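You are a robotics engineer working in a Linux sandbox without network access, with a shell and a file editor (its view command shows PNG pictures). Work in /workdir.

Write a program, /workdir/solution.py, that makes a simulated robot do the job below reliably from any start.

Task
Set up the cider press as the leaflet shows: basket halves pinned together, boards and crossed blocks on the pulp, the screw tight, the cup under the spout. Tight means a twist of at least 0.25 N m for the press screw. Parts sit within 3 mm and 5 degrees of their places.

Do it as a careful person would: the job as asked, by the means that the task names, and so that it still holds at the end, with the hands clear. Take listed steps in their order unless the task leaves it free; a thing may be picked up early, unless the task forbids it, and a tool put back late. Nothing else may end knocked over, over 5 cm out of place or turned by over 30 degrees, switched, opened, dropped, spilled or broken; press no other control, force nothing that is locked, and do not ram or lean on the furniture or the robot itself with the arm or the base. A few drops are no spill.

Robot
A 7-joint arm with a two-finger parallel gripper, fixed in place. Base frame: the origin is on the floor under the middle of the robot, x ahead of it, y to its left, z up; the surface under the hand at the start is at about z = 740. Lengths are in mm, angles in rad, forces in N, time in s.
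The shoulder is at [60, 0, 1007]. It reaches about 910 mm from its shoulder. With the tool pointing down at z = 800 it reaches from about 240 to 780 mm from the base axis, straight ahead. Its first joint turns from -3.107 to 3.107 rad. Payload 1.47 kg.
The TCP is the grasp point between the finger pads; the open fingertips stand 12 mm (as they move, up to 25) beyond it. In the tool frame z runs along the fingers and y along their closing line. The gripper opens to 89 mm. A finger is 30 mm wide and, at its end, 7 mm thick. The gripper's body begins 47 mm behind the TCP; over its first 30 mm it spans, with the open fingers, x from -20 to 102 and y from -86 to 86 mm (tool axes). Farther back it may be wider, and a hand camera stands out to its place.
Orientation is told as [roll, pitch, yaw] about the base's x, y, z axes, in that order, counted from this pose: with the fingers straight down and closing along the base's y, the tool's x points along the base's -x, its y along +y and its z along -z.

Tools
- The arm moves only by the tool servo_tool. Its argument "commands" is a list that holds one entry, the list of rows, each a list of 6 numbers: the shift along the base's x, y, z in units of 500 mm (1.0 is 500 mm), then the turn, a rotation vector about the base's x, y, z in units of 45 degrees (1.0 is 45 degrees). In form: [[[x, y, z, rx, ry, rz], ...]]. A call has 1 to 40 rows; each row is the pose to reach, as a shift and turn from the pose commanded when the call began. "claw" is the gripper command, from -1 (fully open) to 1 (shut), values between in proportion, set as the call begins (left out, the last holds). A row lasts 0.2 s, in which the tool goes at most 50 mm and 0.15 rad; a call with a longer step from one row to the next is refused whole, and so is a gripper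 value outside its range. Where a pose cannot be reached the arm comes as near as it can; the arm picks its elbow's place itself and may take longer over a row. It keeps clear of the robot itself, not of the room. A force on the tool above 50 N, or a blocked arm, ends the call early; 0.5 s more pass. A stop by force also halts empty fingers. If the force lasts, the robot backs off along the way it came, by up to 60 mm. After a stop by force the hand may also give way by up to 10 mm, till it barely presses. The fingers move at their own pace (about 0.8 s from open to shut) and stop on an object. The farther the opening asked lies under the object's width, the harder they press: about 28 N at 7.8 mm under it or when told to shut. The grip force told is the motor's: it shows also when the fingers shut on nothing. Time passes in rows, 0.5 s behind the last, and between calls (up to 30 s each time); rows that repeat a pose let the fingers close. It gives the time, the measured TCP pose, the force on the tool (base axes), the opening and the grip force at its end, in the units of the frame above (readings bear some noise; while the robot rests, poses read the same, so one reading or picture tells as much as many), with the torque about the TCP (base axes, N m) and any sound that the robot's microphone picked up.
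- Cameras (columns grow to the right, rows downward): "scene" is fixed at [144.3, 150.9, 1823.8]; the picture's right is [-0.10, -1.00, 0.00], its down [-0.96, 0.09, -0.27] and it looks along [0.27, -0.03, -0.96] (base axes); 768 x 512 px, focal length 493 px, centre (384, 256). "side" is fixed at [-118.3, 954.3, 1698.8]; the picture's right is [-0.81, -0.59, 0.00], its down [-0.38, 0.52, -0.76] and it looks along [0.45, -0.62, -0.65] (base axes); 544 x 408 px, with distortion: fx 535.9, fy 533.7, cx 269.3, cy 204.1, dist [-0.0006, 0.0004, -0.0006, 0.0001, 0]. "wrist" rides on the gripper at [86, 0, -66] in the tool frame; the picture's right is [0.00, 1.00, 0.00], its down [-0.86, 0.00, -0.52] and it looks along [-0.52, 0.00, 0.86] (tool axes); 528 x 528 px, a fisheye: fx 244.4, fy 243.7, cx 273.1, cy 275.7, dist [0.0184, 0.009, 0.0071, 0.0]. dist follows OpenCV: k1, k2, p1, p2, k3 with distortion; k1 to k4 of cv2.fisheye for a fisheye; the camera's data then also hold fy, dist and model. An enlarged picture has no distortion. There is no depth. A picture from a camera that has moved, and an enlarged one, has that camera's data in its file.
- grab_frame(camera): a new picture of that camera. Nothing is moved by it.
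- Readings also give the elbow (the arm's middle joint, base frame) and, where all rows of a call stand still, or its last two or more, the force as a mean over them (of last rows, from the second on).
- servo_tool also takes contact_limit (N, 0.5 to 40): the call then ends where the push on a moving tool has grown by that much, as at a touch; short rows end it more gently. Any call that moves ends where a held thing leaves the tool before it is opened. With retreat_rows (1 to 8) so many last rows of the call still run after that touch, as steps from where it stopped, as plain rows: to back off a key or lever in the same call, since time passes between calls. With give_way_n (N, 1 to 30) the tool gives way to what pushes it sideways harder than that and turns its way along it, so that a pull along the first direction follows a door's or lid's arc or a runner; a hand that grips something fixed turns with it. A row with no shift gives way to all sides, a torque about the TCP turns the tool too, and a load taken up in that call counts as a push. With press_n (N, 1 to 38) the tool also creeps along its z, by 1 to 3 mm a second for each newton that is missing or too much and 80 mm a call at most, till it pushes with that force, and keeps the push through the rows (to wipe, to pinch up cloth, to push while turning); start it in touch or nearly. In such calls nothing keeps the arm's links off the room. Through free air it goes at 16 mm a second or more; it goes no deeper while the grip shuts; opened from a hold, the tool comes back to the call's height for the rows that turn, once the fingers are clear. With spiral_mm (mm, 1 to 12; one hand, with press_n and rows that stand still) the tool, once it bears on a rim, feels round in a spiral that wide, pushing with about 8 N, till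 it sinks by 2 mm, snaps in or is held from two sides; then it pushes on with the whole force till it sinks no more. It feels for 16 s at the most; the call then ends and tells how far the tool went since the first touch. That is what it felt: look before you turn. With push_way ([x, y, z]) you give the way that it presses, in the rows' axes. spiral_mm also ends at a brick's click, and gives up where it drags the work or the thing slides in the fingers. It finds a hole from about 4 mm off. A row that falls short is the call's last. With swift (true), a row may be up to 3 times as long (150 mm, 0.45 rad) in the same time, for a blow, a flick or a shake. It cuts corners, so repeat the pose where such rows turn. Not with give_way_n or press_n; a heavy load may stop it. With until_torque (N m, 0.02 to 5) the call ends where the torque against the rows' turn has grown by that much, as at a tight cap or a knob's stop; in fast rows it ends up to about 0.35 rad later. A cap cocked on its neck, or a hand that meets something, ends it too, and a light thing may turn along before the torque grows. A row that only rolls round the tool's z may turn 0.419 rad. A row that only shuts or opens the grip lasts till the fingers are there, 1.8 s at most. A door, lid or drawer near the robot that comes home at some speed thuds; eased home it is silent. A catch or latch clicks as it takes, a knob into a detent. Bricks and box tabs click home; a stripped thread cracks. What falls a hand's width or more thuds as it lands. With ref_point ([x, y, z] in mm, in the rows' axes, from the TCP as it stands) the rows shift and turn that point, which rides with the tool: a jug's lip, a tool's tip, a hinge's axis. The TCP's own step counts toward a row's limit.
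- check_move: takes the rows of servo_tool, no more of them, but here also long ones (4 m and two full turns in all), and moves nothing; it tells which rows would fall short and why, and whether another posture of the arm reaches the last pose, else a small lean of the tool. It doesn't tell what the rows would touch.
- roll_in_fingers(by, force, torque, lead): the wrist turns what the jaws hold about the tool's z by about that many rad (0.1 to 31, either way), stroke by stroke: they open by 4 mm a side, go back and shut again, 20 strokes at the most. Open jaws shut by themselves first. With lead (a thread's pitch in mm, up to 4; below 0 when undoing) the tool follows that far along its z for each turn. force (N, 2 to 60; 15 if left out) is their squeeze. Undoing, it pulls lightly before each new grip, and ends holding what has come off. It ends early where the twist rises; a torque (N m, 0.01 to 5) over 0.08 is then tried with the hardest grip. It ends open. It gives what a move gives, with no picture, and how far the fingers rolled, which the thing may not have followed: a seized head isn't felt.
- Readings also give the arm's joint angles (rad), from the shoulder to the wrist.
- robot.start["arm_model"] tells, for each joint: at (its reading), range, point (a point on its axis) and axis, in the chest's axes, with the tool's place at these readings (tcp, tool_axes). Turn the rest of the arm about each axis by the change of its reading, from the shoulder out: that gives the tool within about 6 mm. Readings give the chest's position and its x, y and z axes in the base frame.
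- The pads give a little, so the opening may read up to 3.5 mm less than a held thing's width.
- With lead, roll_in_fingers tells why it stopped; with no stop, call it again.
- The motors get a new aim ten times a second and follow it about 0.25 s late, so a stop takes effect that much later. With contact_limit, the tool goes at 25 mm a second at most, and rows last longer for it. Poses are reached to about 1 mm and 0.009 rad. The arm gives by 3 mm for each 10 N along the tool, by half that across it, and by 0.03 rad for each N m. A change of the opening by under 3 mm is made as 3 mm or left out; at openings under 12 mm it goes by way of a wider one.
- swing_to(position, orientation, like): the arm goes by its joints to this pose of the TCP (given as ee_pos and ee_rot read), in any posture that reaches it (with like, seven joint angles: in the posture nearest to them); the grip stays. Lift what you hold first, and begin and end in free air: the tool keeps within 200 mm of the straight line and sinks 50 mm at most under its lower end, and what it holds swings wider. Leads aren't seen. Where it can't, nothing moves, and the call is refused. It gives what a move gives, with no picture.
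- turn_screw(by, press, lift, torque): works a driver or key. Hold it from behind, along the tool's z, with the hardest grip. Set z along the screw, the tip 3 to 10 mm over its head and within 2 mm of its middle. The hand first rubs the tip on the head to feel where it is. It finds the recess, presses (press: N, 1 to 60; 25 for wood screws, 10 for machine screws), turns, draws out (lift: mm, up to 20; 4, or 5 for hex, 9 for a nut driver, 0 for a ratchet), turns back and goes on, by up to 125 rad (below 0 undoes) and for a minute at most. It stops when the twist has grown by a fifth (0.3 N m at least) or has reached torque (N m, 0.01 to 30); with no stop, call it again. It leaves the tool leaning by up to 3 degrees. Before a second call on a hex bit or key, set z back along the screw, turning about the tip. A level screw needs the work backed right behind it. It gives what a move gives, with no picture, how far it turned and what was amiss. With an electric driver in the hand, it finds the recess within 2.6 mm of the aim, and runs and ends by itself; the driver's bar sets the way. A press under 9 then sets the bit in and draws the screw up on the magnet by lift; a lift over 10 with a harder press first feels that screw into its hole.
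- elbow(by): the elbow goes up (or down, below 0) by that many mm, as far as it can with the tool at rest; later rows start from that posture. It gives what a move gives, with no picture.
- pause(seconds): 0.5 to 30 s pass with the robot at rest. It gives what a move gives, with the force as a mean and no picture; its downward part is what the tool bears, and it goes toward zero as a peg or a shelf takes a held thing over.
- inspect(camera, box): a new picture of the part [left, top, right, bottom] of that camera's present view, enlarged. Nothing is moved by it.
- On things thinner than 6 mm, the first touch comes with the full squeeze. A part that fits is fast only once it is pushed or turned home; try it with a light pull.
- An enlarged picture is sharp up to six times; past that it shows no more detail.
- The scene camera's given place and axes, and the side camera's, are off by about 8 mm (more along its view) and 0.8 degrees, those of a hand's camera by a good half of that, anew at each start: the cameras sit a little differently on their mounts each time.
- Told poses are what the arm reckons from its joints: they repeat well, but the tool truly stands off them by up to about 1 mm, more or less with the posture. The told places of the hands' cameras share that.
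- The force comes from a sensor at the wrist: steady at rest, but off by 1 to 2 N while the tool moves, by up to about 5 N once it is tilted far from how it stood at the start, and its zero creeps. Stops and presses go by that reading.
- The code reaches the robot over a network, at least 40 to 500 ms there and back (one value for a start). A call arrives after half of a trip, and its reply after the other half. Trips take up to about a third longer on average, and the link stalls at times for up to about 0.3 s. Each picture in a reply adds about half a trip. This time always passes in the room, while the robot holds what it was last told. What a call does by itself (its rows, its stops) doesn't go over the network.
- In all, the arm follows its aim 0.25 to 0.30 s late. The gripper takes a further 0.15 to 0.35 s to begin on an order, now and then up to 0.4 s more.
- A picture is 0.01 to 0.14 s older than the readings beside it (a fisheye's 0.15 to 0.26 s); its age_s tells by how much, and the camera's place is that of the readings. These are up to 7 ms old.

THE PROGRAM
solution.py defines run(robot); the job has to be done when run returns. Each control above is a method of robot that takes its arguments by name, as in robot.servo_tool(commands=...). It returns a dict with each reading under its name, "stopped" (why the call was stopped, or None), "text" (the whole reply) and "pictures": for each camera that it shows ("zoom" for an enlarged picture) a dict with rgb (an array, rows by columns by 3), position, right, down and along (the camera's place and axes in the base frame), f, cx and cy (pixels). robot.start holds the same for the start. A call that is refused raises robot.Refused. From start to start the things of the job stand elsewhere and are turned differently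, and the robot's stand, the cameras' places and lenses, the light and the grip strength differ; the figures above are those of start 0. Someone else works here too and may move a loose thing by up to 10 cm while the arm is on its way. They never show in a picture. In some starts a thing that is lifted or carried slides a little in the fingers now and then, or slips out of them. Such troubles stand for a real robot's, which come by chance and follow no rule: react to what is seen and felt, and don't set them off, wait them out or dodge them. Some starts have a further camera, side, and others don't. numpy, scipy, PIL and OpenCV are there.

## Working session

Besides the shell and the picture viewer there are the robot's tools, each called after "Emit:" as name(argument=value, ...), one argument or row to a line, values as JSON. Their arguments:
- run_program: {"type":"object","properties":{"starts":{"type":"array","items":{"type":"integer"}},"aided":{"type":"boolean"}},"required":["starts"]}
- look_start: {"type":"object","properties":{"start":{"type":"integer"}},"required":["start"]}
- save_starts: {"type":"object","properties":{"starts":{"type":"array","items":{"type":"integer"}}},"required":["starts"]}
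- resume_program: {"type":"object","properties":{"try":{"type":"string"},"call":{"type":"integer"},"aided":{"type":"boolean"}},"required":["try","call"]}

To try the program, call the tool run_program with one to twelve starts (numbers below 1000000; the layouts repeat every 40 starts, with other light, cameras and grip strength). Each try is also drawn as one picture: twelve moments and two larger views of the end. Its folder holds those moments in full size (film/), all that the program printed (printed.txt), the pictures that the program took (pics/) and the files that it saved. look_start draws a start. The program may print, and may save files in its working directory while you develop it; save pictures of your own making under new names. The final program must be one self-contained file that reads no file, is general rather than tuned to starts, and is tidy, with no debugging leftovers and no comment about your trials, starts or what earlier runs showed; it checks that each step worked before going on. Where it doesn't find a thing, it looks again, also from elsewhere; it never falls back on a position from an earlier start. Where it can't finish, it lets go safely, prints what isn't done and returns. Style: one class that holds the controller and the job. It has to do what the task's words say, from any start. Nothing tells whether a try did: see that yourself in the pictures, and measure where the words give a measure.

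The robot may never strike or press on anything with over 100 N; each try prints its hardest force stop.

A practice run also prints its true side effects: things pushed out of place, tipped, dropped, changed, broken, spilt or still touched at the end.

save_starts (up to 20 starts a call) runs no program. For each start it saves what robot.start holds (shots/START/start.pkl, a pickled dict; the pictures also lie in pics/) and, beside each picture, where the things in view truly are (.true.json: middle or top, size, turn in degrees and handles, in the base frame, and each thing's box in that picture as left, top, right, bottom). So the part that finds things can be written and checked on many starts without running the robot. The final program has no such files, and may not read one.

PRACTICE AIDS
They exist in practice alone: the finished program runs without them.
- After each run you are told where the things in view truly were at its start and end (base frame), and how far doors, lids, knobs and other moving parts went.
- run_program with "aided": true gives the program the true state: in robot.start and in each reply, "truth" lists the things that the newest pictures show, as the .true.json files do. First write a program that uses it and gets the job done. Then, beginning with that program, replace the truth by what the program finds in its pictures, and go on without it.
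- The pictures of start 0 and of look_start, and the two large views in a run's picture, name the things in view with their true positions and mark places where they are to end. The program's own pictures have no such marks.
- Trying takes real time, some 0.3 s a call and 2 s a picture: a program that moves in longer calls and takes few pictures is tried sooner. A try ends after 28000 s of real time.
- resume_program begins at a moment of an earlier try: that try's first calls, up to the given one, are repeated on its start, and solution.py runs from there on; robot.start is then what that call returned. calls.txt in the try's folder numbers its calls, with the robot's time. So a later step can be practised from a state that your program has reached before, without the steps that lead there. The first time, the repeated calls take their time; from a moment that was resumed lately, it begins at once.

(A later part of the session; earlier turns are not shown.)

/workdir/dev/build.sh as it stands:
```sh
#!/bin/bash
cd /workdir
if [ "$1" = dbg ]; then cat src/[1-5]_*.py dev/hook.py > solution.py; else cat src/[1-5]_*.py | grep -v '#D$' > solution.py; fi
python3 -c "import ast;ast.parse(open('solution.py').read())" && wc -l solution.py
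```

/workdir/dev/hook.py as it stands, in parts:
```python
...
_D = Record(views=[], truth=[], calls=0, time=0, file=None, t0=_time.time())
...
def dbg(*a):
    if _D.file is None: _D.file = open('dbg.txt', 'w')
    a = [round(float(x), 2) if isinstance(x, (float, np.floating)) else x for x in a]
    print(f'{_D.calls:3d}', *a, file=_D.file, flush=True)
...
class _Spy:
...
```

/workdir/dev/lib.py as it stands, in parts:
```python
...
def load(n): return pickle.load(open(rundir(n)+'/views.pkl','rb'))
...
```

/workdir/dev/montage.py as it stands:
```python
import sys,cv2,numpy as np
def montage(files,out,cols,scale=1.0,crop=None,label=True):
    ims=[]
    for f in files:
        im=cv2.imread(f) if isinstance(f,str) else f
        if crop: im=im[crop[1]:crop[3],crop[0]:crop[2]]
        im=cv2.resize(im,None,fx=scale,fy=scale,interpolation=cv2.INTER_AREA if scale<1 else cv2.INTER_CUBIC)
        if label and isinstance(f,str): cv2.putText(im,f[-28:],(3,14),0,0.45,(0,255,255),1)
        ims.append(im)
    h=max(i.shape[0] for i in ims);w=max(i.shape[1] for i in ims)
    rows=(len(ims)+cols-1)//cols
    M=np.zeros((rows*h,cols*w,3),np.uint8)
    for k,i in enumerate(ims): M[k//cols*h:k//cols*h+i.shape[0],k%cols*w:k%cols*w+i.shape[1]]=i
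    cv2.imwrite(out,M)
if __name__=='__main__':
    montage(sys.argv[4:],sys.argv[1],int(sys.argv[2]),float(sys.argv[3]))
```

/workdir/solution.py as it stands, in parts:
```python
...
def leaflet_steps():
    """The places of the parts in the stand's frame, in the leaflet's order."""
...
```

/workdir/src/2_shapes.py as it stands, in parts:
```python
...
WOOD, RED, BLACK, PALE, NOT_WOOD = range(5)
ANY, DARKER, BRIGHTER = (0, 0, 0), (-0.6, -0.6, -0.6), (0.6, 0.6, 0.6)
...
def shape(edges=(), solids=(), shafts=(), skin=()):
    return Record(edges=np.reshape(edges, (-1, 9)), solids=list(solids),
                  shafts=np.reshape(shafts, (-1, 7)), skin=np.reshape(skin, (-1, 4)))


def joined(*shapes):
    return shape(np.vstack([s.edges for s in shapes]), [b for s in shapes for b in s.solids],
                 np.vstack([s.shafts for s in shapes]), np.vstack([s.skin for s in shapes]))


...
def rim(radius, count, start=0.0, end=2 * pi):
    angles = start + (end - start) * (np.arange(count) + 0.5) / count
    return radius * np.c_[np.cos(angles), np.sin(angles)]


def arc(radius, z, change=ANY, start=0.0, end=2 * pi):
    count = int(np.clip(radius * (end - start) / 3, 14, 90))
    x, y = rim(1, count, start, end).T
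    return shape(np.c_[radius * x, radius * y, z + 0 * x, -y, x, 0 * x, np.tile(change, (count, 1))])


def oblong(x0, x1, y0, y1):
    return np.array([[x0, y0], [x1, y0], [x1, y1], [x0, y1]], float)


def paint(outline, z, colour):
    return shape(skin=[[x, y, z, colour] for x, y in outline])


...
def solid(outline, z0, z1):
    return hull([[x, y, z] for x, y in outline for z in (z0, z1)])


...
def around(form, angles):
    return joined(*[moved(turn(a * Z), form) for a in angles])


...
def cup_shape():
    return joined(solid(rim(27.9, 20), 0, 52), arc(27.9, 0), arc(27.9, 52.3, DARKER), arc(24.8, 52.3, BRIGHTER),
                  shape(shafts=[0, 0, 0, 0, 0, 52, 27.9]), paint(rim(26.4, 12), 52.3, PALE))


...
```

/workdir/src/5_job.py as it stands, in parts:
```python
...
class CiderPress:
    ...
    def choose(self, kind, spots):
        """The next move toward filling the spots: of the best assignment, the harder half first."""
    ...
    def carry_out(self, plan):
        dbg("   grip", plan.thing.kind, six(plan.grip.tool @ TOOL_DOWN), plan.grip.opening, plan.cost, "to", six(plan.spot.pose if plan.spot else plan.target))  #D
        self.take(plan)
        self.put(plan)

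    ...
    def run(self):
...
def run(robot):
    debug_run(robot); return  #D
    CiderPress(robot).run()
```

```bash
cd /workdir && sed -n 1,330p src/5_job.py
```

```text
# ---------------------------------------------------------------- the robot and the job

class Setback(Exception):
    """A step did not go as planned."""


class CiderPress:
    def __init__(self, robot):
        self.robot, start = robot, robot.start
        model, chest = start["arm_model"], np.array(start["chest position"])
        self.model = Record(
            at=np.array(model["at"]), limits=np.array(model["range"]), points=model["point"] + chest,
            axes=unit(np.array(model["axis"])),
            tool=pose_of(Rotation.from_matrix(np.transpose(model["tool_axes"])).as_matrix(), model["tcp"] + chest))
        self.base = self.model.points[0]
        self.tool = np.eye(4)
        self.note(start)
        self.opening = self.gap
        self.lens = view_of(start["pictures"]["wrist"])
        self.correction = np.eye(4)
        self.stand = None
        self.things = []
        self.held = None
        self.steps = leaflet_steps()
        self.furniture = [obstacle(box(-2000, 2000, -2000, 2000, -50, 0, step=2000), shift(z=BENCH_Z)),
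                          obstacle(drum(55, 0, 310), shift(*self.base[:2], BENCH_Z))]

    # ------------------------------------------------------------ the arm's geometry

    def forward(self, joints):
        """Tool poses for rows of joint angles, with a point on each joint's axis and that axis."""
        chain, points, axes = np.tile(np.eye(4), (len(joints), 1, 1)), [], []
        for angles, point, axis in zip((joints - self.model.at).T, self.model.points, self.model.axes):
            points.append(chain[:, :3] @ [*point, 1])
            axes.append(chain[:, :3, :3] @ axis)
            link = np.tile(np.eye(4), (len(joints), 1, 1))
            link[:, :3, :3] = Rotation.from_rotvec(angles[:, None] * axis).as_matrix()
            link[:, :3, 3] = point - link[:, :3, :3] @ point
            chain = chain @ link
        return chain @ self.model.tool, np.stack(points, axis=1), np.stack(axes, axis=1)

    def inverse(self, tools):
        """Joint angles with the elbow up for each tool pose, and how awkward they are (inf: out of reach)."""
        tools = np.array(tools)
        wrist = tools[:, :3, 3] - 200 * tools[:, :3, 2] - self.base
        bearing = np.arctan2(wrist[:, 1], wrist[:, 0])
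        yaw = np.arctan2(-tools[:, 1, 0] - tools[:, 0, 1], tools[:, 1, 1] - tools[:, 0, 0])
        joints = np.outer(bearing, [1, 0, 0, 0, 0, 0, 1]) + [0, 0.2, 0, 1.9, 0, 1.05, pi]
        joints[:, 6] -= yaw
        low, high = self.model.limits.T + [[0.1], [-0.1]]
        low[2:], high[2:] = [0, 0.62, -2.4, 0.1, -9], [0, 3.1, 2.4, 2.9, 19]
        for _ in range(22):
            reached, points, axes = self.forward(joints)
            angles = Rotation.from_matrix(tools[:, :3, :3] @ reached[:, :3, :3].transpose(0, 2, 1)).as_rotvec()
            miss = np.c_[tools[:, :3, 3] - reached[:, :3, 3], 300 * angles]
            slopes = np.dstack([np.cross(axes, reached[:, None, :3, 3] - points), 300 * axes])
            slopes[:, 2] = 0
            step = np.linalg.solve(slopes @ slopes.transpose(0, 2, 1) + 30 * np.eye(7), slopes @ miss[..., None])
            joints = np.clip(joints + step[..., 0] / np.maximum(1, np.abs(step).max(axis=1) / 0.5), low, high)
        joints[:, 6] = (joints[:, 6] + pi) % (2 * pi) - pi
        roll = np.abs(joints[:, 6])
        strain = (2 * ramp(roll, 2.2, 2.85) ** 2 + ramp(joints[:, 3], 1.0, 0.6) ** 2
                  + ramp(joints[:, 3], 2.8, 3.1) ** 2 + ramp(joints[:, 5], 0.6, 0.1) ** 2
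                  + ramp(np.abs(joints[:, 4]), 0.8, 2.0) ** 2)
        return joints, np.where((norm(miss, axis=1) < 0.5) & (roll < 2.85), strain, np.inf)

    def within_reach(self, tool):
        """The nearest pose that the arm reaches easily, going from that one toward the middle of its range."""
        outward = (tool[:3, 3] - self.base) * [1, 1, 0]
        way = (400 - norm(outward)) * unit(outward)
        tools = [shift(*share * way) @ tool for share in np.linspace(0, 1, 12)]
        joints, _ = self.inverse(tools)
        misses = norm(self.forward(joints)[0] - tools, axis=(1, 2))
        return tools[np.argmax((misses < 0.5) & (joints[:, 3] > 0.78) & (joints[:, 3] < 2.85))]

    def obstacles(self, without=None):
        things = [self.stand, *self.things] if self.stand else []
        return self.furniture + [obstacle(SHAPES[t.kind], t.pose) for t in things
                                 if t is not without and t is not self.held]

    def room(self, joints, gap, obstacles, load=()):
        """How far hand, arm and load stay from each obstacle (columns) in each posture (rows), up to 40 mm."""
        tools, axles, _ = self.forward(joints)
        hand = hand_shape(round(gap))
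        carried = np.vstack([hand.points, np.reshape(load, (-1, 3)), [[0, 0, -190], [0, 0, -250]]])
        forearm = axles[:, 3:4] + np.linspace(0, 1, 6)[:, None] * (axles[:, 4:5] - axles[:, 3:4])
        points = np.hstack([carried @ tools[:, :3, :3].transpose(0, 2, 1) + tools[:, None, :3, 3], forearm])
        margins = np.r_[hand.margins, np.zeros(len(load)), 55, 60, np.full(6, 75)]
        room = np.full((len(joints), len(obstacles)), 40.0)
        points = points.astype(np.float32)
        squares = (points ** 2).sum(axis=2)
        for column, body in enumerate(obstacles):
            distances = squares - points @ np.float32(2 * body.middle) + np.float32(body.middle @ body.middle)
            rows, near = np.nonzero(distances < np.float32(body.radius + margins + 40) ** 2)
            for first in range(0, len(rows), 20000):
                r, n = rows[first:first + 20000], near[first:first + 20000]
                np.minimum.at(room[:, column], r, depth_outside(points[r, n], body.solids) - margins[n])
        return room

    # ------------------------------------------------------------ moving

    def note(self, reply):
        """Takes in the readings of a reply. They are noisy, so a tool pose that agrees with them is kept."""
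        self.joints, self.gap = np.array(reply["joint angles"]), reply["finger_gap"]
        self.force = np.array(reply["ft_force"])
        read = pose_of(Rotation.from_euler("xyz", reply["ee_rot"]).as_matrix(), reply["ee_pos"]) @ TOOL_DOWN
        way, angle = apart(read, self.tool)
        if reply["stopped"] or way > 1.5 or angle > 0.008:
            self.tool = read
        return reply

    def follow(self, poses, **options):
        """Runs the tool through the poses, one a row. Tells whether it got through without a stop."""
        for first in range(0, len(poses), 40):
            chunk = poses[first:first + 40]
            rows = [[*(p[:3, 3] - self.tool[:3, 3]) / 500, *untwist(p @ inv(self.tool))[3:] / (pi / 4)] for p in chunk]
            self.tool = chunk[-1]
            reply = self.note(self.robot.servo_tool(commands=[np.round(rows, 6).tolist()], **options))
            if reply["stopped"] or apart(self.tool, chunk[-1])[0] > 4: dbg("   stop", str(reply["stopped"])[:50], "of", len(rows), six(inv(chunk[-1]) @ self.tool), self.force)  #D
            if reply["stopped"]:
                return False
        return apart(self.tool, poses[-1])[0] < 8

    def line(self, goal, step=20.0, **options):
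        return self.follow(paced([self.tool, goal], step) + [goal], **options)

    def set_opening(self, opening):
        if abs(opening - self.opening) > 1:
            self.opening = opening
            self.follow([self.tool] * 4, claw=float(np.clip(1 - (opening + 0.4) / 44.6, -1, 1)))

    def route(self, goal):
        """Tool poses of a way to the goal, by the joints and over whatever lies between."""
        load = apply(self.held.in_hand, SHAPES[self.held.kind].edges[::3, :3]) if self.held else ()
        obstacles, routes = self.obstacles(), []
        far = norm(goal[:2, 3] - self.tool[:2, 3]) > 110
        for height in BENCH_Z + np.array([0, 170, 230, 290, 350, 410, 470])[int(far):]:
            stops = [shift(z=height - p[2, 3]) @ p if p[2, 3] < height else None for p in (self.tool, goal)]
            stops = [self.tool, *[self.within_reach(p) for p in stops if p is not None], goal]
            joints, _ = self.inverse(stops)
            joints[0, 6] += 2 * pi * round((self.joints[6] - joints[0, 6]) / (2 * pi))
            if stops[1] is not goal and stops[1][2, 3] > self.tool[2, 3] and self.tool[2, 3] < height:
                joints[1, 6] += 2 * pi * round((joints[0, 6] - joints[1, 6]) / (2 * pi))
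            path = np.vstack([np.linspace(a, b, int(norm((b - a) * [30, 25, 0, 20, 12, 12, 6])) + 1, endpoint=False)
                              for a, b in zip(joints, joints[1:])] + [joints[-1]])
            tools = self.forward(path)[0]
            room = self.room(path, self.gap, obstacles, load)
            wanted = np.minimum(*[room[k] + 0.15 * norm(tools[:, :3, 3] - tools[k, :3, 3], axis=1)[:, None]
                                  for k in (0, -1)])
            spare = (room - np.minimum(wanted, 28)).min()
            if room.min() >= min(3, room[0].min() - 1, room[-1].min() - 1):
                routes.append((spare, [self.tool, *tools[1:-1], goal], room.min(axis=1)))
                if spare > -4:
                    break
        if not routes:
            raise Setback("no free way for the arm")
        if spare < -4: dbg("   route", height, round(spare), len(path))  #D
        return max(routes, key=lambda route: route[0])[1:]

    def travel(self, goal):
        tools, room = self.route(goal)
        airy = np.flatnonzero(room[1:-1] > 39) + 1
        legs = [tools]
        if abs(self.joints[2]) > 0.3 and len(airy) and not self.held:
            legs = [tools[:airy[0] + 1], tools[airy[0]:]]
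        for leg in legs:
            if leg is not legs[0]:
                self.swing(leg[0])
            if not self.follow(paced(leg, 35 if self.held else 48) + leg[-1:]):
                raise Setback("the arm was stopped on its way")
        if abs(self.joints[2]) > 0.6: dbg("   joints", self.joints - self.inverse([goal])[0][0])  #D

    def swing(self, goal):
        """Brings the elbow back up, which drifts aside in the course of the rows."""
        angles = Rotation.from_matrix((goal @ TOOL_DOWN)[:3, :3]).as_euler("xyz")
        try:
            self.note(self.robot.swing_to(position=goal[:3, 3].tolist(), orientation=angles.tolist(),
                                          like=self.inverse([goal])[0][0].tolist()))
        except self.robot.Refused:
            dbg("   swing refused")  #D
            pass

    # ------------------------------------------------------------ looking

    def look(self, thing=None):
        """A view from the hand camera, enlarged around a thing where one is given."""
        picture = None
        if thing:
            self.lens.pose = self.tool @ CAMERA_MOUNT @ self.correction
            pixels = project(self.lens, apply(thing.pose, SHAPES[thing.kind].edges[:, :3]))
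            low, high = np.clip([pixels.min(axis=0) - 14, pixels.max(axis=0) + 14], 105, 435)
            if (high - low).min() > 25:
                picture = self.robot.inspect(camera="wrist", box=[int(v) for v in (*low, *high)])["pictures"]["zoom"]
        view = view_of(picture or self.robot.grab_frame(camera="wrist")["pictures"]["wrist"], self.correction)
        if picture:
            view.grey = self.lens.grey
        self.lens.grey = view.grey
        self.tool = view.told @ inv(CAMERA_MOUNT)
        hand = hand_shape(round(self.gap))
        view.hand = [planes @ inv(self.tool) for planes in hand.solids]
        view.hand_corners = [apply(self.tool, corners) for corners in hand.corners]
        keep(self, view)  #D
        return view

    def vantage(self, point, yaw, slant, distance):
        """A tool pose whose camera looks at the point; yaw counts from the point's bearing, slant from the plumb."""
        bearing = np.arctan2(*(point - self.base)[1::-1])
        camera = shift(*point) @ turn((bearing + yaw) * Z) @ turn(-slant * Y) @ TOOL_DOWN @ turn(pi / 2 * Z)
        return self.within_reach(camera @ shift(z=-distance) @ inv(CAMERA_MOUNT))

    def solids(self, near, without=()):
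        """The solids of the things around a pose, which may hide what stands there."""
        return [planes @ inv(t.pose) for t in [self.stand, *self.things]
                if id(t) not in map(id, without) and apart(t.pose, near)[0] < 330 for planes in SHAPES[t.kind].solids]

    def best_fit(self, form, starts, views, **options):
        return max((fit(form, pose, views, **options) for pose in starts), key=lambda found: found.quality,
                   default=Record(quality=0.0))

    def find_stand(self, views):
        middle = self.base + [390, 150, 0]
        found = max((self.best_fit(SHAPES["stand"], sightings(SHAPES["stand"], view, middle, 600, cell=5, count=3),
                                   [view], reach=10) for view in views), key=lambda found: found.quality)
        dbg("stand", found.quality)  #D
        if found.quality > 0.35:
            self.stand = Record(kind="stand", pose=found.pose, seated=True)
        return found.quality > 0.35

    def calibrate(self, views):
        """Finds how the camera truly sits on the hand, from views of the stand."""
        form, play = SHAPES["stand"], np.r_[ON_SURFACE, 6, 6, 6, 0.02, 0.02, 0.02]
        singles = [fit(form, self.stand.pose, [view], reach=10) for view in views]
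        scans = [scan(v, visible_edges(v, form, s.pose, []), s.pose, 1.5) for v, s in zip(views, singles)]
        start, drift = self.stand.pose, np.r_[np.zeros(6), untwist(self.correction)]
        frame = shift(*start[:3, 3])
        for width in (None, None, 3.0, 2.0, 1.5, 1.0, 1.0):
            rows, offsets, weights = [], [], []
            for view, single, scanned in zip(views, singles, scans):
                if width:
                    scanned = scan(view, visible_edges(view, form, self.stand.pose, []), self.stand.pose, width)
                    offset, weight = nearest_edges(scanned)
                else:
                    seen = apply(view.pose @ inv(view.told @ self.correction), scanned.points)
                    modelled = apply(self.stand.pose @ inv(single.pose), scanned.points)
                    offset, weight = ((seen - modelled) * scanned.normals).sum(axis=1), np.ones(len(seen))
                rows.append(np.c_[leverage(scanned, frame), -leverage(scanned, view.pose)])
                offsets.append(offset)
                weights.append(weight)
            drift += solve(np.vstack(rows), np.hstack(offsets), np.hstack(weights), play, drift, (width or 15) / 3)
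            self.stand.pose = frame @ twist(drift[:6]) @ inv(frame) @ start
            for view in views:
                view.pose = view.told @ twist(drift[6:])
        self.correction = twist(drift[6:])
        shares = [np.mean(np.abs(offset) < 0.6) for offset in offsets]
        dbg("calibration", drift[6:9], drift[9:] * 1000, np.array(shares), np.array([s.quality for s in singles]))  #D
        return min(shares) > 0.5

    def find_furniture(self, views):
        """Finds the bench, and with it the wall at its end, and the leaflets that stand on it."""
        ahead = self.stand.pose[:3, 0] * np.sign(self.stand.pose[:3, 0] @ (self.stand.pose[:3, 3] - self.base))
        yaw, middle = np.arctan2(ahead[1], ahead[0]), self.stand.pose[:3, 3]
        form, corner = SHAPES["bench"], middle - 300 * ahead - 450 * np.cross(Z, ahead)
        bench = self.best_fit(form, sightings(form, views[0], corner, 250, (yaw - 0.3, yaw + 0.3), 5), views, reach=8)
        if bench.quality > 0.25:
            self.bench = bench.pose
            self.furniture.append(obstacle(box(0, 900, -300, -12, 0, 1200, step=300), bench.pose))
        form = SHAPES["leaflet"]
        starts = sightings(form, views[0], middle + 170 * ahead, 260, (yaw - 0.4, yaw + 0.4), 5)
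        leaflet = self.best_fit(form, [p for p in starts if (p[:3, 3] - middle) @ ahead > 60], views, reach=8)
        if leaflet.quality > 0.3:
            self.furniture += [obstacle(form, leaflet.pose @ shift(y=y)) for y in (0, 440)]
        dbg("bench", bench.quality, untwist(bench.pose), "leaflet", leaflet.quality, untwist(inv(bench.pose) @ leaflet.pose))  #D

    def vacant(self, kind, pose):
        """Whether a thing can stand there without running into another."""
        others = self.solids(pose)
        points = apply(pose, SHAPES[kind].edges[:, :3] * 0.9 + 0.1 * SHAPES[kind].edges[:, :3].mean(axis=0))
        return not others or np.mean(depth_outside(points, others) < -1) < 0.08

    def candidates(self, kind, views, middle, half):
        """Poses in a square about the middle where a thing of that kind may be."""
        racks = [t.pose for t in self.things if t.kind == "rack"]
        if kind == "pin":
            return [rack @ shift(x, 0, 40) for rack in racks for x in (-65, -10)]
        rest = LYING_SCREW if kind == "screw" else np.eye(4)
        yaws = (0, 2 * pi if kind == "screw" else 0.01 if SYMMETRY[kind] > 2 else 2 * pi / SYMMETRY[kind])
        poses = [pose @ rest for view in views
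                 for pose in sightings(moved(rest, SHAPES[kind]), view, middle, half, yaws, 3, 8 + 6 * (kind == "block"))]
        if kind == "screw":
            poses = [pose @ turn(k * pi / 9 * Z) for pose in [rack @ shift(60) for rack in racks] + poses
                     for k in range(3)]
        return poses

    def refit(self, kind, pose, views, reach=6.0, without=()):
        """Fits a thing that rests on something."""
        others = self.solids(pose, without)
        if kind == "screw" and not upright(pose):
            return fit(SHAPES[kind], pose, views, others, np.array([20, 0.5, 20, 0.3, 0.05, 0.2]), reach,
                       pose @ shift(z=110) @ turn((np.arctan2(*pose[2, 1::-1]) - pi / 2) * Z))
        return fit(SHAPES[kind], pose, views, others, reach=reach)

    def find_things(self, wanted, views, searched, middle, half):
        """Adds the missing things that show in the views. Tells whether all are known now."""
        missing = lambda kind: wanted[kind] - sum(t.kind == kind for t in self.things)
        for kind in filter(missing, wanted):
            fits = [self.refit(kind, pose, views, 7) for pose in self.candidates(kind, searched, middle, half)
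                    if self.vacant(kind, pose) or kind in ("pin", "screw")]
            for found in sorted(fits, key=lambda found: -found.quality):
                if missing(kind) and found.quality > 0.4 and (kind in ("pin", "screw") or self.vacant(kind, found.pose)):
                    self.things.append(Record(kind=kind, pose=found.pose, seated=False))
            dbg("found", kind, np.array(sorted([f.quality for f in fits])[::-1][:12]), [err(t) for t in self.things if t.kind == kind])  #D
        return not any(map(missing, wanted))

    def survey(self):
        """Finds the stand, the camera's true place, the furniture and all parts."""
        if not self.find_stand([view_of(p) for name, p in self.robot.start["pictures"].items() if name != "side"]):
            for bearing in (0.0, 0.8, -0.5, 1.4):
                self.travel(self.vantage(apply(turn(bearing * Z), [500, 0, BENCH_Z]), pi / 2, 0, 480))
                if self.find_stand([self.look()]):
                    break
            else:
                raise Setback("the press stand was not found")
        for _ in range(3):
            self.travel(self.vantage(self.stand.pose[:3, 3], pi / 2, 0, 470))
            views = [self.look()]
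            self.find_stand(views)
            close = [self.look(self.stand)]
            for yaw, slant, distance in ((1.0, 0.6, 300), (pi, 0.6, 300), (-1.0, 0.6, 300), (-pi / 2, 0, 330)):
                self.travel(self.vantage(apply(self.stand.pose, [0, 0, 100]), yaw, slant, distance))
```

```bash
cd /workdir && sed -n 330,580p src/5_job.py; cat dev/hook.py dev/lib.py dev/show.py dev/plansim.py dev/world.py
```

```text
                self.travel(self.vantage(apply(self.stand.pose, [0, 0, 100]), yaw, slant, distance))
                close.append(self.look(self.stand))
            if self.calibrate(close):
                break
        views[0].pose = views[0].told @ self.correction
        self.find_furniture(views)
        middle, left = self.stand.pose[:3, 3], self.bench[:3, 1]
        for side in (-1, 1):
            self.travel(self.vantage(middle + 220 * side * left - 60 * self.bench[:3, 0], -pi / 2, 0, 450))
            views.append(self.look())
        wanted = {"rack": 1, "basket half": 2, "board": 2, "disc": 1, "cup": 1, "block": 4, "pin": 2, "screw": 1}
        self.find_things(wanted, views, [views[0], *views[-2:]], middle, 560)
        self.mark_work_area()

    def mark_work_area(self):
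        """The part of the bench that the press's things span."""
        points = np.vstack([apply(t.pose, SHAPES[t.kind].edges[::5, :3]) for t in [self.stand, *self.things]
                            if t.kind != "screw"])
        self.work_area = solid(points[:, :2], 0, 2000).solids[0]

    def track_press(self, view):
        """Fits the stand and what sits on it anew, so that the next move counts from this very picture."""
        seated = [t for t in [self.stand, *self.things] if t.seated]
        form = joined(*[moved(inv(self.stand.pose) @ t.pose, SHAPES[t.kind]) for t in seated])
        found = fit(form, self.stand.pose, [view], self.solids(self.stand.pose, seated), reach=3)
        dbg("   press", round(found.quality, 2), found.count, six(inv(self.stand.pose) @ found.pose))  #D
        if found.quality < 0.35:
            raise Setback("the press is not where it was")
        change = found.pose @ inv(self.stand.pose)
        for thing in seated:
            thing.pose = change @ thing.pose

    def track(self, thing, view, reach=6.0):
        """Fits a resting thing anew. Tells how far it lies from where it was thought to be."""
        found = self.refit(thing.kind, thing.pose, [view], reach, [thing])
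        dbg("   track", thing.kind, round(found.edges, 2), round(found.colour, 2), found.count, six(inv(thing.pose) @ found.pose))  #D
        if found.quality < 0.4:
            raise Setback(f"the {thing.kind} is not where it was")
        points = SHAPES[thing.kind].edges[:, :3]
        change = norm(apply(found.pose, points) - apply(thing.pose, points), axis=1).max()
        thing.pose = found.pose
        return change

    def fit_in_hand(self, view, pose):
        thing = self.held
        frame = self.tool @ shift(z=fingertip(self.gap) - 10)
        return fit(SHAPES[thing.kind], pose, [view], (), IN_FINGERS, 4, frame)

    def track_held(self, view):
        """Follows the held thing where it has slid in the fingers."""
        thing = self.held
        found = self.fit_in_hand(view, self.tool @ thing.in_hand @ inv(thing.bias))
        dbg("   held", round(found.edges, 2), round(found.colour, 2), found.count, six(inv(self.tool) @ found.pose @ thing.bias @ inv(thing.in_hand)), self.gap)  #D
        if found.quality > 0.35:
            thing.in_hand = inv(self.tool) @ found.pose @ thing.bias
        thing.pose = self.tool @ thing.in_hand

    # ------------------------------------------------------------ taking and placing

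    def grip_costs(self, grips, paths, gaps, obstacles, limit):
        """What each grip costs on its path of tool poses: inf out of reach or without room.

        Room is checked in the order of the cost so far, and only up to the limit's number of good grips.
        """
        joints, strain = self.inverse(np.reshape(paths, (-1, 4, 4)))
        joints, strain = joints.reshape(len(paths), -1, 7), strain.reshape(len(paths), -1).max(axis=1) + grips
        costs = np.full(len(paths), np.inf)
        for k in np.argsort(strain)[:np.isfinite(strain).sum()]:
            room = self.room(joints[k], gaps[k], obstacles).min(axis=0)
            if room.min() > 0.3:
                costs[k] = strain[k] + np.sum(2 * ramp(room, 3.5, 0) + 0.3 * ramp(room, 25, 5))
                if np.isfinite(costs).sum() >= limit:
                    break
        return costs

    def take_costs(self, thing, grips, obstacles, limit=60):
        lift = shift(z=lift_of(thing))
        paths = [[tool, tool @ shift(z=-35), tool @ shift(z=-70), lift @ tool]
                 for tool in (thing.pose @ grip.tool for grip in grips)]
        return self.grip_costs([g.cost for g in grips], paths, [g.opening for g in grips], obstacles, limit)

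    def best_put(self, thing, grips, costs, targets, ways):
        """Of the grips at these costs and the target poses, the best pair for setting the thing down."""
        pairs = list(product(np.flatnonzero(np.isfinite(costs)), targets))
        if not pairs:
            return Record(cost=np.inf)
        paths = [[shift(*way) @ target @ grips[k].tool for way in [0 * Z, 45 * Z, *ways]] for k, target in pairs]
        totals = self.grip_costs([costs[k] for k, _ in pairs], paths, [grips[k].opening - 3 for k, _ in pairs],
                                 self.obstacles(thing), 25)
        k, target = pairs[np.argmin(totals)]
        return Record(cost=totals.min(), thing=thing, grip=grips[k], target=target, ways=ways, spot=None)

    def plans(self, thing, spots, obstacles=None):
        """For each spot on the press, the best way to bring the thing there in one grip."""
        grips = grips_of(thing)
        costs = self.take_costs(thing, grips, obstacles or self.obstacles())
        ways = WAY_IN[thing.kind] @ self.stand.pose[:3, :3].T
        plans = []
        for spot in spots:
            targets = [self.stand.pose @ spot.pose @ spin for spin in spins(SYMMETRY[thing.kind])]
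            plans.append(self.best_put(thing, grips, costs, targets, ways))
            plans[-1].spot = spot
        return plans

    def built_up(self, kind):
        """The obstacles that the press will be when a thing of that kind has its turn."""
        last = max(k for k, step in enumerate(self.steps) if step[0] == kind)
        return [obstacle(SHAPES[name], self.stand.pose @ spot.pose) for name, spots in self.steps[:last] for spot in spots]

    def stopover(self, thing, spots):
        """A plan that sets the thing down on a free part of the bench, from where one grip gets it to a spot."""
        grips, others = grips_of(thing), self.obstacles(thing)
        costs = self.take_costs(thing, grips, self.obstacles())
        rest = np.eye(4)
        if thing.kind == "screw":
            rest = LYING_SCREW @ turn((pi - np.arctan2(*thing.pose[2, 1::-1])) * Z)
        points = apply(rest, SHAPES[thing.kind].edges[:, :3])
        middle = (points.min(axis=0) + points.max(axis=0)) / 2 * [1, 1, 0]
        later = others + self.built_up(thing.kind)
        grid = np.array([[x, y, BENCH_Z + 10] for x in range(-300, 800, 20) for y in range(-600, 900, 20)])
        grid = grid[depth_outside(grid, [self.work_area]) < -20]
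        space = depth_outside(grid, [s for body in later[1:] for s in body.solids]) - norm((points - middle)[:, :2], axis=1).max()
        merit = np.minimum(space, 60) - 0.2 * np.abs(norm((grid - self.base)[:, :2], axis=1) - 450)
        merit += 0.3 * np.minimum(norm(grid - self.stand.pose[:3, 3], axis=1), 300)
        merit[space < 6] = -np.inf
        for _ in range(4):
            if np.isinf(merit.max()) or np.isinf(costs.min()):
                break
            centre = grid[np.argmax(merit)]
            merit[norm(grid - centre, axis=1) < 70] = -np.inf
            options = []
            for spin in spins(8 if SYMMETRY[thing.kind] < 3 or thing.kind == "screw" else 1):
                there = Record(kind=thing.kind, pose=shift(*centre[:2], BENCH_Z) @ spin @ shift(*-middle) @ rest)
                turns = spins(1 if thing.kind == "screw" else SYMMETRY[thing.kind])
                plan = self.best_put(thing, grips, costs, [there.pose @ t for t in turns], [40 * Z, 12 * Z])
                if np.isfinite(plan.cost):
                    plan.cost += min(p.cost for p in self.plans(there, spots, later + [obstacle(SHAPES[thing.kind], there.pose)]))
                    options.append(plan)
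            best = min(options, key=lambda plan: plan.cost, default=Record(cost=np.inf))
            if np.isfinite(best.cost):
                return best
        return Record(cost=np.inf)

    def choose(self, kind, spots):
        """The next move toward filling the spots: of the best assignment, the harder half first."""
        loose = [thing for thing in self.things if thing.kind == kind and not thing.seated]
        table = [self.plans(thing, spots) for thing in loose]
        options = [[table[row][column] for column, row in enumerate(rows)]
                   for rows in permutations(range(len(loose)), len(spots))] or table
        best = min(options, key=lambda plans: sum(min(plan.cost, 20) for plan in plans), default=[])
        dbg("plan", kind, np.array([[p.cost for p in row] for row in table]).tolist().__repr__()[:0], np.array([[p.cost for p in row] for row in table]).ravel())  #D
        direct = [plan for plan in best if np.isfinite(plan.cost)]
        if direct:
            return max(direct, key=lambda plan: plan.cost)
        for thing in loose:
            plan = self.stopover(thing, spots)
            if np.isfinite(plan.cost):
                return plan
        raise Setback(f"no grip was found for the {kind}")

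    def walled_in(self, thing):
        """Whether the press, once built up, will leave no good grip on the thing."""
        obstacles = self.furniture + [obstacle(SHAPES[t.kind], t.pose) for t in (self.stand, thing)]
        return self.take_costs(thing, grips_of(thing), obstacles + self.built_up(thing.kind), 10).min() > 6

    def take(self, plan):
        thing, grip = plan.thing, plan.grip
        self.set_opening(grip.opening)
        self.travel(thing.pose @ grip.tool @ shift(z=-70))
        if self.track(thing, self.look(), 10) > 8 and thing.kind != "screw":
            raise Setback(f"the {thing.kind} has been moved")
        for back in (35, 0):
            if not self.line(thing.pose @ grip.tool @ shift(z=-back), 8, contact_limit=6):
                raise Setback(f"the fingers met something on their way to the {thing.kind}")
            self.track(thing, self.look(thing), 4)
        self.set_opening(-1)
        dbg("   gap", self.gap, self.force)  #D
        if abs(self.gap - grip.width + 1.5) > 4.5:
            raise Setback(f"the fingers missed the {thing.kind}")
        view = self.look(thing)
        self.track(thing, view, 3)
        self.held, thing.seated = thing, False
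        thing.in_hand = inv(self.tool) @ thing.pose
        thing.bias = inv(self.fit_in_hand(view, thing.pose).pose) @ thing.pose
        dbg("   bias", six(thing.in_hand @ thing.bias @ inv(thing.in_hand)), err(thing))  #D
        if not self.line(shift(z=lift_of(thing)) @ self.tool, 10):
            raise Setback(f"the {thing.kind} did not come up")

    def put(self, plan):
        thing, on_stand = plan.thing, inv(self.stand.pose) @ plan.target
        target = lambda: self.stand.pose @ on_stand if plan.spot else plan.target
        goal = lambda way: shift(*way) @ target() @ inv(thing.in_hand)
        first, *others = plan.ways
        self.travel(goal(first))
        for way in [*others, -1.0 * Z]:
            thing.pose = self.tool @ thing.in_hand
            self.track_held(self.look(thing))
            if plan.spot:
                self.track_press(self.look())
            if way[2] < 0:
                self.line(goal(others[-1]), 3, contact_limit=5)
            self.line(goal(way), 3 if way[2] < 0 else 8, contact_limit=5)
        short = self.tool[2, 3] - goal(0 * Z)[2, 3]
        dbg("   short", round(short, 1), self.force)  #D
        if short > 8 and thing.kind != "screw":
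            raise Setback(f"the {thing.kind} did not go down into its place")
        self.release(plan.grip.opening - 3)
        self.line(shift(z=45) @ self.tool, 10)
        if plan.spot:
            self.track_press(self.look())
        thing.pose = shift(z=short * (short > 2)) @ target()
        self.track(thing, self.look(thing), 4)
        if plan.spot:
            thing.seated, plan.spot.thing = True, thing
        dbg("   seated", six(inv(target()) @ thing.pose), err(thing))  #D

    def release(self, opening):
        self.held = None
        self.set_opening(opening)

    def carry_out(self, plan):
        dbg("   grip", plan.thing.kind, six(plan.grip.tool @ TOOL_DOWN), plan.grip.opening, plan.cost, "to", six(plan.spot.pose if plan.spot else plan.target))  #D
        self.take(plan)
        self.put(plan)

    def install(self, kind, spots):
        while free := [spot for spot in spots if spot.thing is None]:
            self.carry_out(self.choose(kind, free))

    def run(self):
        self.survey()
        for kind, spots in dict(self.steps[2:]).items():
            for thing in [t for t in self.things if t.kind == kind and self.walled_in(t)]:
                plan = self.stopover(thing, spots)
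                if np.isfinite(plan.cost):
                    self.carry_out(plan)
        for kind, spots in self.steps:
            self.install(kind, spots)


def run(robot):
    debug_run(robot); return  #D
    CiderPress(robot).run()


import pickle, traceback, time as _time
np.set_printoptions(precision=2, suppress=True, linewidth=220)
_D = Record(views=[], truth=[], calls=0, time=0, file=None, t0=_time.time())
_NAMES = {'press stand':'stand','basket half':'basket half','pressing board':'board','pressing block':'block','thrust disc':'disc','locking pin':'pin','juice cup':'cup','press screw':'screw','pin rack':'rack'}
_MID = {'stand':(30,0,84.5),'basket half':(38.5,0,55),'board':(31,0,13),'block':(0,0,10),'disc':(0,0,9),'pin':(0,0,2),'cup':(0,0,26),'rack':(0,0,20),'screw':(0,0,61.5)}
def dbg(*a):
    if _D.file is None: _D.file = open('dbg.txt', 'w')
    a = [round(float(x), 2) if isinstance(x, (float, np.floating)) else x for x in a]
    print(f'{_D.calls:3d}', *a, file=_D.file, flush=True)
def six(p):
    s = untwist(p); return '[%.1f %.1f %.1f | %.1f %.1f %.1f]' % (*s[:3], *np.degrees(s[3:]))
def err(t):
    c = apply(t.pose, _MID[t.kind]); ds = [c - o['centre'] for o in _D.truth if _NAMES.get(o['name']) == t.kind]
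    return 'E(%.1f %.1f %.1f) z%.1f' % (*min(ds, key=norm), t.pose[2,3]-740) if ds else '@(%.0f %.0f %.0f)' % tuple(c)
def keep(job, view):
    _D.views.append(dict(call=_D.calls, rgb=cv2.imencode('.png', _D.picture['rgb'])[1], picture={k: v for k, v in _D.picture.items() if k != 'rgb'}, gap=job.gap, correction=job.correction,
        things=[(t.kind, (job.tool @ t.in_hand if t is job.held else t.pose).copy(), t is job.held) for t in ([job.stand] if job.stand else []) + job.things], truth=_D.truth))
class _Spy:
    def __init__(s, r): s.r = r; s.start = r.start; s.Refused = r.Refused; _D.truth = r.start.get('truth', [])
    def __getattr__(s, n):
        def f(**k):
            _D.calls += 1
            o = getattr(s.r, n)(**k); _D.time = o.get('time', _D.time)
            if o.get('truth'): _D.truth = o['truth']
            if o.get('pictures'): _D.picture = list(o['pictures'].values())[-1]
            for line in o['text'].split('\n'):
                if any(w in line.lower() for w in ('sound', 'heard', 'thud', 'click', 'crack')): dbg('   TEXT', line[:200])
            if n in ('roll_in_fingers',) or 'spiral_mm' in k or 'until_torque' in k: dbg('   TEXT', o['text'][:330].replace('\n', '; '))
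            return o
        return f
def debug_run(robot):
    job = CiderPress(_Spy(robot))
    try: job.run()
    except Exception as e:
        dbg(traceback.format_exc()); print('EXC', repr(e))
    dbg('END time', _D.time, 'real', round(_time.time() - _D.t0), 'cpu', round(_time.process_time()))
    pickle.dump(_D.views, open('views.pkl', 'wb'))
import sys,pickle,time,glob; sys.path.insert(0,'/workdir/dev')
for _f in sorted(glob.glob('/workdir/src/[1-5]_*.py'))+['/workdir/dev/hook.py']: exec(compile(open(_f).read(),_f,'exec'))
from truth import truth
from montage import montage
def dbg(*a):
    if VERBOSE: print(*[round(float(x), 2) if isinstance(x, (float, np.floating)) else x for x in a])
VERBOSE=True
NAMES=_NAMES
def true_pose(o):
    k=NAMES.get(o['name']); c=o['centre']; y=radians(o['yaw'])
    off={'stand':(-90,30,84.5),'basket half':(90,38.5,55),'board':(90,31,13),'block':(0,0,10),'disc':(0,0,9),'pin':(0,0,2),'cup':(0,0,26),'rack':(0,0,20),'screw':(0,0,61.5)}[k]
    return k,shift(*c)@turn((y+radians(off[0]))*Z)@shift(-off[1],0,-off[2])
def add_hand(v,gap):
    tool=v.told@inv(CAMERA_MOUNT); h=hand_shape(round(gap)); v.hand=moved(tool,h).solids; v.hand_corners=[apply(tool,c) for c in h.corners]
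    return v
def rundir(n): return glob.glob(f'/workdir/runs/{int(n):03d}_*')[0]
def load(n): return pickle.load(open(rundir(n)+'/views.pkl','rb'))
def mkview(d,corr=None):
    v=add_hand(view_of({**d['picture'],'rgb':cv2.imdecode(d['rgb'],1)},d['correction'] if corr is None else corr),d['gap']); v.call=d['call']; v.things=d['things']; return v
def draw(v,items,scale=1,rgb=None):
    im=np.clip(v.image**2-10,0,255).astype(np.uint8)[:,:,::-1]; im=cv2.resize(im,None,fx=scale,fy=scale,interpolation=cv2.INTER_CUBIC).copy()
    for form,pose,col,*oth in items:
        e=visible_edges(v,form,pose,oth[0] if oth else [])
        for p in (project(v,apply(pose,e[:,:3]))+.5)*scale-.5: cv2.circle(im,(int(p[0]*16),int(p[1]*16)),8,col,-1,cv2.LINE_AA,4)
    if hasattr(v,'call'): cv2.putText(im,str(v.call),(3,16),0,0.6,(0,255,255),1)
    return im
# usage: show.py run scale overlay(0/1) calls...
import sys; sys.path.insert(0,'/workdir/dev'); from lib import *
D=load(sys.argv[1]); sc=float(sys.argv[2]); ims=[]
for c in map(int,sys.argv[4:]):
    v=mkview(min(D,key=lambda d:abs(d['call']-c)))
    its=[(SHAPES[k],p,(0,0,255) if h else (0,255,0),[s@inv(q) for kk,q,_ in v.things if q is not p for s in SHAPES[kk].solids]) for k,p,h in v.things] if sys.argv[3]=='1' else []
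    ims.append(draw(v,its,sc))
montage(ims,'/tmp/m1.png',min(len(ims),max(1,int(1600/528/sc))))
import sys; sys.path.insert(0,'/workdir/dev'); import lib; from lib import *
lib.VERBOSE=False
W=pickle.load(open('/workdir/dev/worlds.pkl','rb'))
def world(s):
    st=pickle.load(open(f'/workdir/shots/{s}/start.pkl','rb')); job=CiderPress(Record(start=st)); w=W[s]
    job.stand=Record(kind='stand',pose=w['stand'],seated=True); job.furniture=job.furniture+w['furniture'][2:]; job.bench=w['bench']
    job.things=[Record(kind=k,pose=p,seated=False) for k,p in w['things']]
    return job
def lean(t): return round(np.degrees(np.arccos(min(1,-t[2,2]))))
def why(job,t,spots):
    import collections
    names=['floor','col','wall','leaf','leaf2','stand']+[x.kind for x in job.things]; G=grips_of(t); obs=job.obstacles()
    tools=[t.pose@g.tool for g in G]; j,s=job.inverse([shift(z=lift_of(t))@a if b==35 else a@shift(z=-b) for a in tools for b in(0,35,70)]); j=j.reshape(-1,3,7); ok=np.isfinite(s.reshape(-1,3).max(axis=1))
    R=[(job.room(j[k],G[k].opening,obs).min(axis=0),k) for k in np.flatnonzero(ok)]; R.sort(key=lambda r:-r[0].min()); good=[k for r,k in R if r.min()>.3]
    msg=f'   {t.kind} r={norm(t.pose[:2,3]-[60,0]):.0f} grips {len(G)} reach {ok.sum()} free {len(good)} '
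    if not good: return msg+str([(lean(G[k].tool),{n:round(v) for n,v in zip(names,r) if v<.3}) for r,k in R[:4]])
    names=['floor','col','wall','leaf','leaf2','stand']+[x.kind for x in job.things if x is not t]; obs=job.obstacles(t); n=SYMMETRY[t.kind]; P=[]
    for sp in spots:
        pr=[(k,turn(2*pi*i/n*Z)) for k in good for i in range(n)]; ways=[(0,0,0),*WAY_IN[t.kind]]
        j,s=job.inverse([job.stand.pose@shift(*w)@sp.pose@a@G[k].tool for k,a in pr for w in ways]); j=j.reshape(len(pr),-1,7); ok=np.isfinite(s.reshape(len(pr),-1).max(axis=1))
        P+=[(job.room(j[i],G[pr[i][0]].width+7,obs).min(axis=0),pr[i][0]) for i in np.flatnonzero(ok)[:400]]
    P.sort(key=lambda r:-r[0].min())
    return msg+f'leans {sorted({lean(G[k].tool) for k in good})} put reach {len(P)} '+str([(lean(G[k].tool),{n:round(v) for n,v in zip(names,r) if v<.3}) for r,k in P[:3]])
def apply_plan(job,p,out):
    out.append((f'{p.thing.kind[:3]}{p.cost:.1f}/' if p.cost>3.2 or p.thing.kind=='screw' else '')+str(lean(p.grip.tool))+('' if p.spot else 'STAGE'))
    p.thing.pose=p.target
    if p.spot: p.thing.seated=True; p.spot.thing=p.thing
if __name__=='__main__':
  for s in (map(int,sys.argv[1:]) if len(sys.argv)>1 else range(40)):
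    job=world(s); job.mark_work_area(); out=[]; notes=[]; t0=time.time()
    for kind, spots in dict(job.steps[2:]).items():
        for t in [t for t in job.things if t.kind==kind and job.walled_in(t)]:
            p=job.stopover(t,spots); out.append('early-'+kind)
            if np.isfinite(p.cost): apply_plan(job,p,out)
            else: out.append('FAIL')
    for kind,spots in job.steps:
        for it in range(5):
            loose=[t for t in job.things if t.kind==kind and not t.seated]; free=[p for p in spots if p.thing is None]
            if not free or not loose: break
            try: apply_plan(job,job.choose(kind,free),out)
            except Setback:
                out.append(kind[:3].upper()+':XXX'); notes.append(why(job,loose[0],free)); loose[0].pose=job.stand.pose@free[0].pose; loose[0].seated=True; free[0].thing=loose[0]
    print(s,' '.join(out),f't{time.time()-t0:.0f}',*['\n'+n for n in notes],flush=True)
# true worlds of the 40 layouts for offline planning (furniture and lying screws from the scene picture)
import sys; sys.path.insert(0,'/workdir/dev'); import lib; from lib import *
lib.VERBOSE=False
W={}
for s in range(40):
    st=pickle.load(open(f'/workdir/shots/{s}/start.pkl','rb')); job=CiderPress(Record(start=st))
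    T=[(o,*true_pose(o)) for o in truth(s) if o['name'] in NAMES]
    S=[p for o,k,p in T if k=='stand'][0]; S[2,3]=740
    v=view_of(st['pictures']['scene'])
    for it in range(3):
        fs=[(p,fit(SHAPES[k],p,[v],reach=20/(1+2*it))) for o,k,p in T if k in('stand','basket half','rack','disc','board','block')]
        fs=[(p,f) for p,f in fs if f.quality>.45]
        a=np.array([f.pose[:2,3] for p,f in fs]); b=np.array([p[:2,3] for p,f in fs]); ok=norm(a-b-np.median(a-b,axis=0),axis=1)<14; a,b=a[ok],b[ok]
        za,zb=(a-a.mean(0))@[1,1j],(b-b.mean(0))@[1,1j]; m=(zb*za.conj()).sum()/(abs(za)**2).sum()
        c=v.pose[:3,3].copy(); v.pose=shift(*b.mean(0))@turn(np.angle(m)*Z)@shift(*-a.mean(0))@v.pose; v.pose[2,3]+=(abs(m)-1)*1080
    job.stand=Record(kind='stand',pose=S,seated=True); job.find_furniture([v])
    things=[]
    for o,k,p in T:
        if k=='stand': continue
        if k=='screw' and o['tilt']>20:
            c=np.array(o['centre']); st_=[shift(*c)@turn(a*Z)@turn(radians(o['tilt'])*Y)@shift(z=-61.5) for a in np.arange(0,2*pi,.15)]
            w=add_hand(view_of(st['pictures']['wrist']),89)
            p=max(st_,key=lambda q:fit(SHAPES[k],q,[v],reach=4).quality+fit(SHAPES[k],q,[w],reach=8).quality)
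        things.append((k,p))
    W[s]=dict(stand=S,things=things,furniture=job.furniture,bench=getattr(job,'bench',None))
    sc=[p for k,p in things if k=='screw']; B=W[s]['bench']
    print(s,len(things),len(job.furniture),six(B) if B is not None else None,'screw in bench',(apply(inv(B)@sc[0],[[0,0,0],[0,0,115]])[:,:2].round().ravel() if sc and B is not None and not upright(sc[0]) else ''))
pickle.dump(W,open('/workdir/dev/worlds.pkl','wb'))
```

View /workdir/start0/pics/000_scene.png

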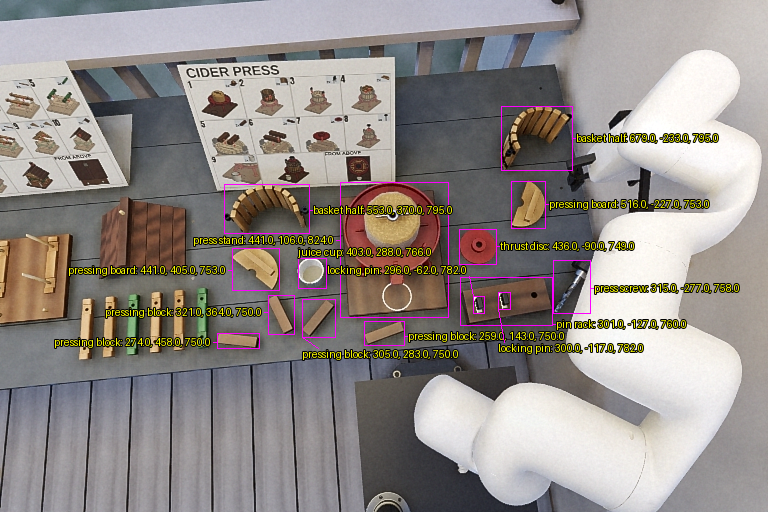

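```bash
cd /workdir && python3 - <<'E'
import re
s=open('src/2_shapes.py').read()
s=s.replace('''    return joined(solid(rim(27.9, 20), 0, 52), arc(27.9, 0), arc(27.9, 52.3, DARKER), arc(24.8, 52.3, BRIGHTER),
                  shape(shafts=[0, 0, 0, 0, 0, 52, 27.9]), paint(rim(26.4, 12), 52.3, PALE))''','''    wall = around(solid(oblong(25, 27.6, -4.8, 4.8), 0, 52), np.arange(18) * pi / 9)
    return joined(wall, solid(rim(27, 12), 0, 4), arc(27.9, 0), arc(27.9, 52.3, DARKER), arc(24.8, 52.3, BRIGHTER),
                  shape(shafts=[0, 0, 0, 0, 0, 52, 27.9]), paint(rim(26.4, 12), 52.3, PALE))''')
open('src/2_shapes.py','w').write(s)
E
export OMP_NUM_THREADS=1; (python3 dev/plansim.py 0 5 21 24 > /tmp/p1.txt 2>&1 & python3 dev/plansim.py 32 31 33 35 > /tmp/p2.txt 2>&1; wait); cat /tmp/p1.txt /tmp/p2.txt
```

```text
0 0 0 10 10 0 0 0 0 30 0 0 scr3.5/90 cup3.6/20 t16
5 0 0 40 0 0 0 0 0 0 15 0 scr0.6/0 15 t16
21 0 0 10 10 0 0 0 0 30 15 0 scr2.1/70 30 t15
24 15 0 0 0 0 0 0 0 30 0 0 scr5.0/80STAGE scr1.6/40 0 t16
32 15 0 40 0 0 0 0 0 0 0 15 scr0.6/0 CUP:XXX t41 
   cup r=305 grips 132 reach 110 free 62 leans [0, 15, 20, 30] put reach 400 [(30, {'stand': -3}), (30, {'stand': -3}), (30, {'stand': -3})]
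31 0 0 40 20 0 0 0 0 0 0 0 scr0.9/15 30 t12
33 0 0 40 0 0 0 0 0 30 0 0 scr0.6/0 30 t13
35 0 0 40 10 0 0 0 0 0 0 0 scr0.6/0 cup3.5/0 t12
```

```bash
cd /workdir && python3 - <<'E'
s=open('dev/hook.py').read()
s=s[:s.index('def debug_run')]+'''_STATES = {}
def checkpoint(job):
    d = {k: v for k, v in job.__dict__.items() if k not in ('robot', 'lens')}
    d['lens'] = Record(**{k: v for k, v in job.lens.__dict__.items() if k not in ('image', 'tones', 'blurred')})
    _STATES[_D.calls] = pickle.dumps((d, _D.truth)); dbg('CHECKPOINT')
_RESUME = None
def debug_run(robot):
    try:
        if _RESUME:
            import base64, zlib
            job = CiderPress.__new__(CiderPress); job.robot = _Spy(robot); d, _D.truth = pickle.loads(zlib.decompress(base64.b64decode(_RESUME[1])))
            job.__dict__.update(d); _D.calls = _RESUME[0]
            for (k, old), (_, new) in zip(job.steps, leaflet_steps()):
                for a, b in zip(old, new):
                    if a.thing is None: a.pose = b.pose
            exec(_RESUME[2])
        else:
            job = CiderPress(_Spy(robot)); job.run()
    except Exception as e:
        dbg(traceback.format_exc()); print('EXC', repr(e))
    dbg('END time', _D.time, 'real', round(_time.time() - _D.t0), 'cpu', round(_time.process_time()))
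    pickle.dump(_D.views, open('views.pkl', 'wb')); pickle.dump(_STATES, open('states.pkl', 'wb'))
'''
open('dev/hook.py','w').write(s)
s=open('src/5_job.py').read()
s=s.replace('''    def choose(self, kind, spots):
        """The next move toward filling the spots: of the best assignment, the harder half first."""
''','''    def choose(self, kind, spots):
        """The next move toward filling the spots: of the best assignment, the harder half first."""
        checkpoint(self)  #D
''')
s=s.replace('''                    self.carry_out(plan)
        for kind, spots in self.steps:
''','''                    self.carry_out(plan)
        self.assemble()

    def assemble(self):
        for kind, spots in self.steps:
''')
open('src/5_job.py','w').write(s)
open('dev/build.sh','w').write('''#!/bin/bash
# build.sh            -> clean final;  build.sh dbg [RUN CALL [code]] -> with hook (resuming from that checkpoint)
cd /workdir
if [ "$1" = dbg ]; then cat src/[1-5]_*.py dev/hook.py > solution.py; else cat src/[1-5]_*.py | grep -v '#D$' > solution.py; fi
if [ -n "$2" ]; then python3 - "$2" "$3" "${4:-job.assemble()}" <<'E'
import sys,glob,pickle,base64,zlib
S=pickle.load(open(glob.glob(f'runs/{int(sys.argv[1]):03d}_*')[0]+'/states.pkl','rb')); c=int(sys.argv[2])
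open('solution.py','a').write('_RESUME = %r\\n'%((c,base64.b64encode(zlib.compress(S[c])).decode(),sys.argv[3]),))
E
fi
python3 -c "import ast;ast.parse(open('solution.py').read())" && wc -l solution.py
''')
s=open('dev/lib.py').read()
s=s.replace("VERBOSE=True","VERBOSE=True\ndef checkpoint(job): pass")
open('dev/lib.py','w').write(s)
E
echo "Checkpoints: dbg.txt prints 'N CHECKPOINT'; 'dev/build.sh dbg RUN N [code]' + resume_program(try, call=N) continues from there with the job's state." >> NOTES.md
dev/build.sh dbg; ls runs
```

```text
  File "<stdin>", line 42
    open('dev/build.sh','w').write('''#!/bin/bash
                                   ^
SyntaxError: unterminated triple-quoted string literal (detected at line 49)
bash: syntax error near unexpected token `fi'
bash: `fi'
```

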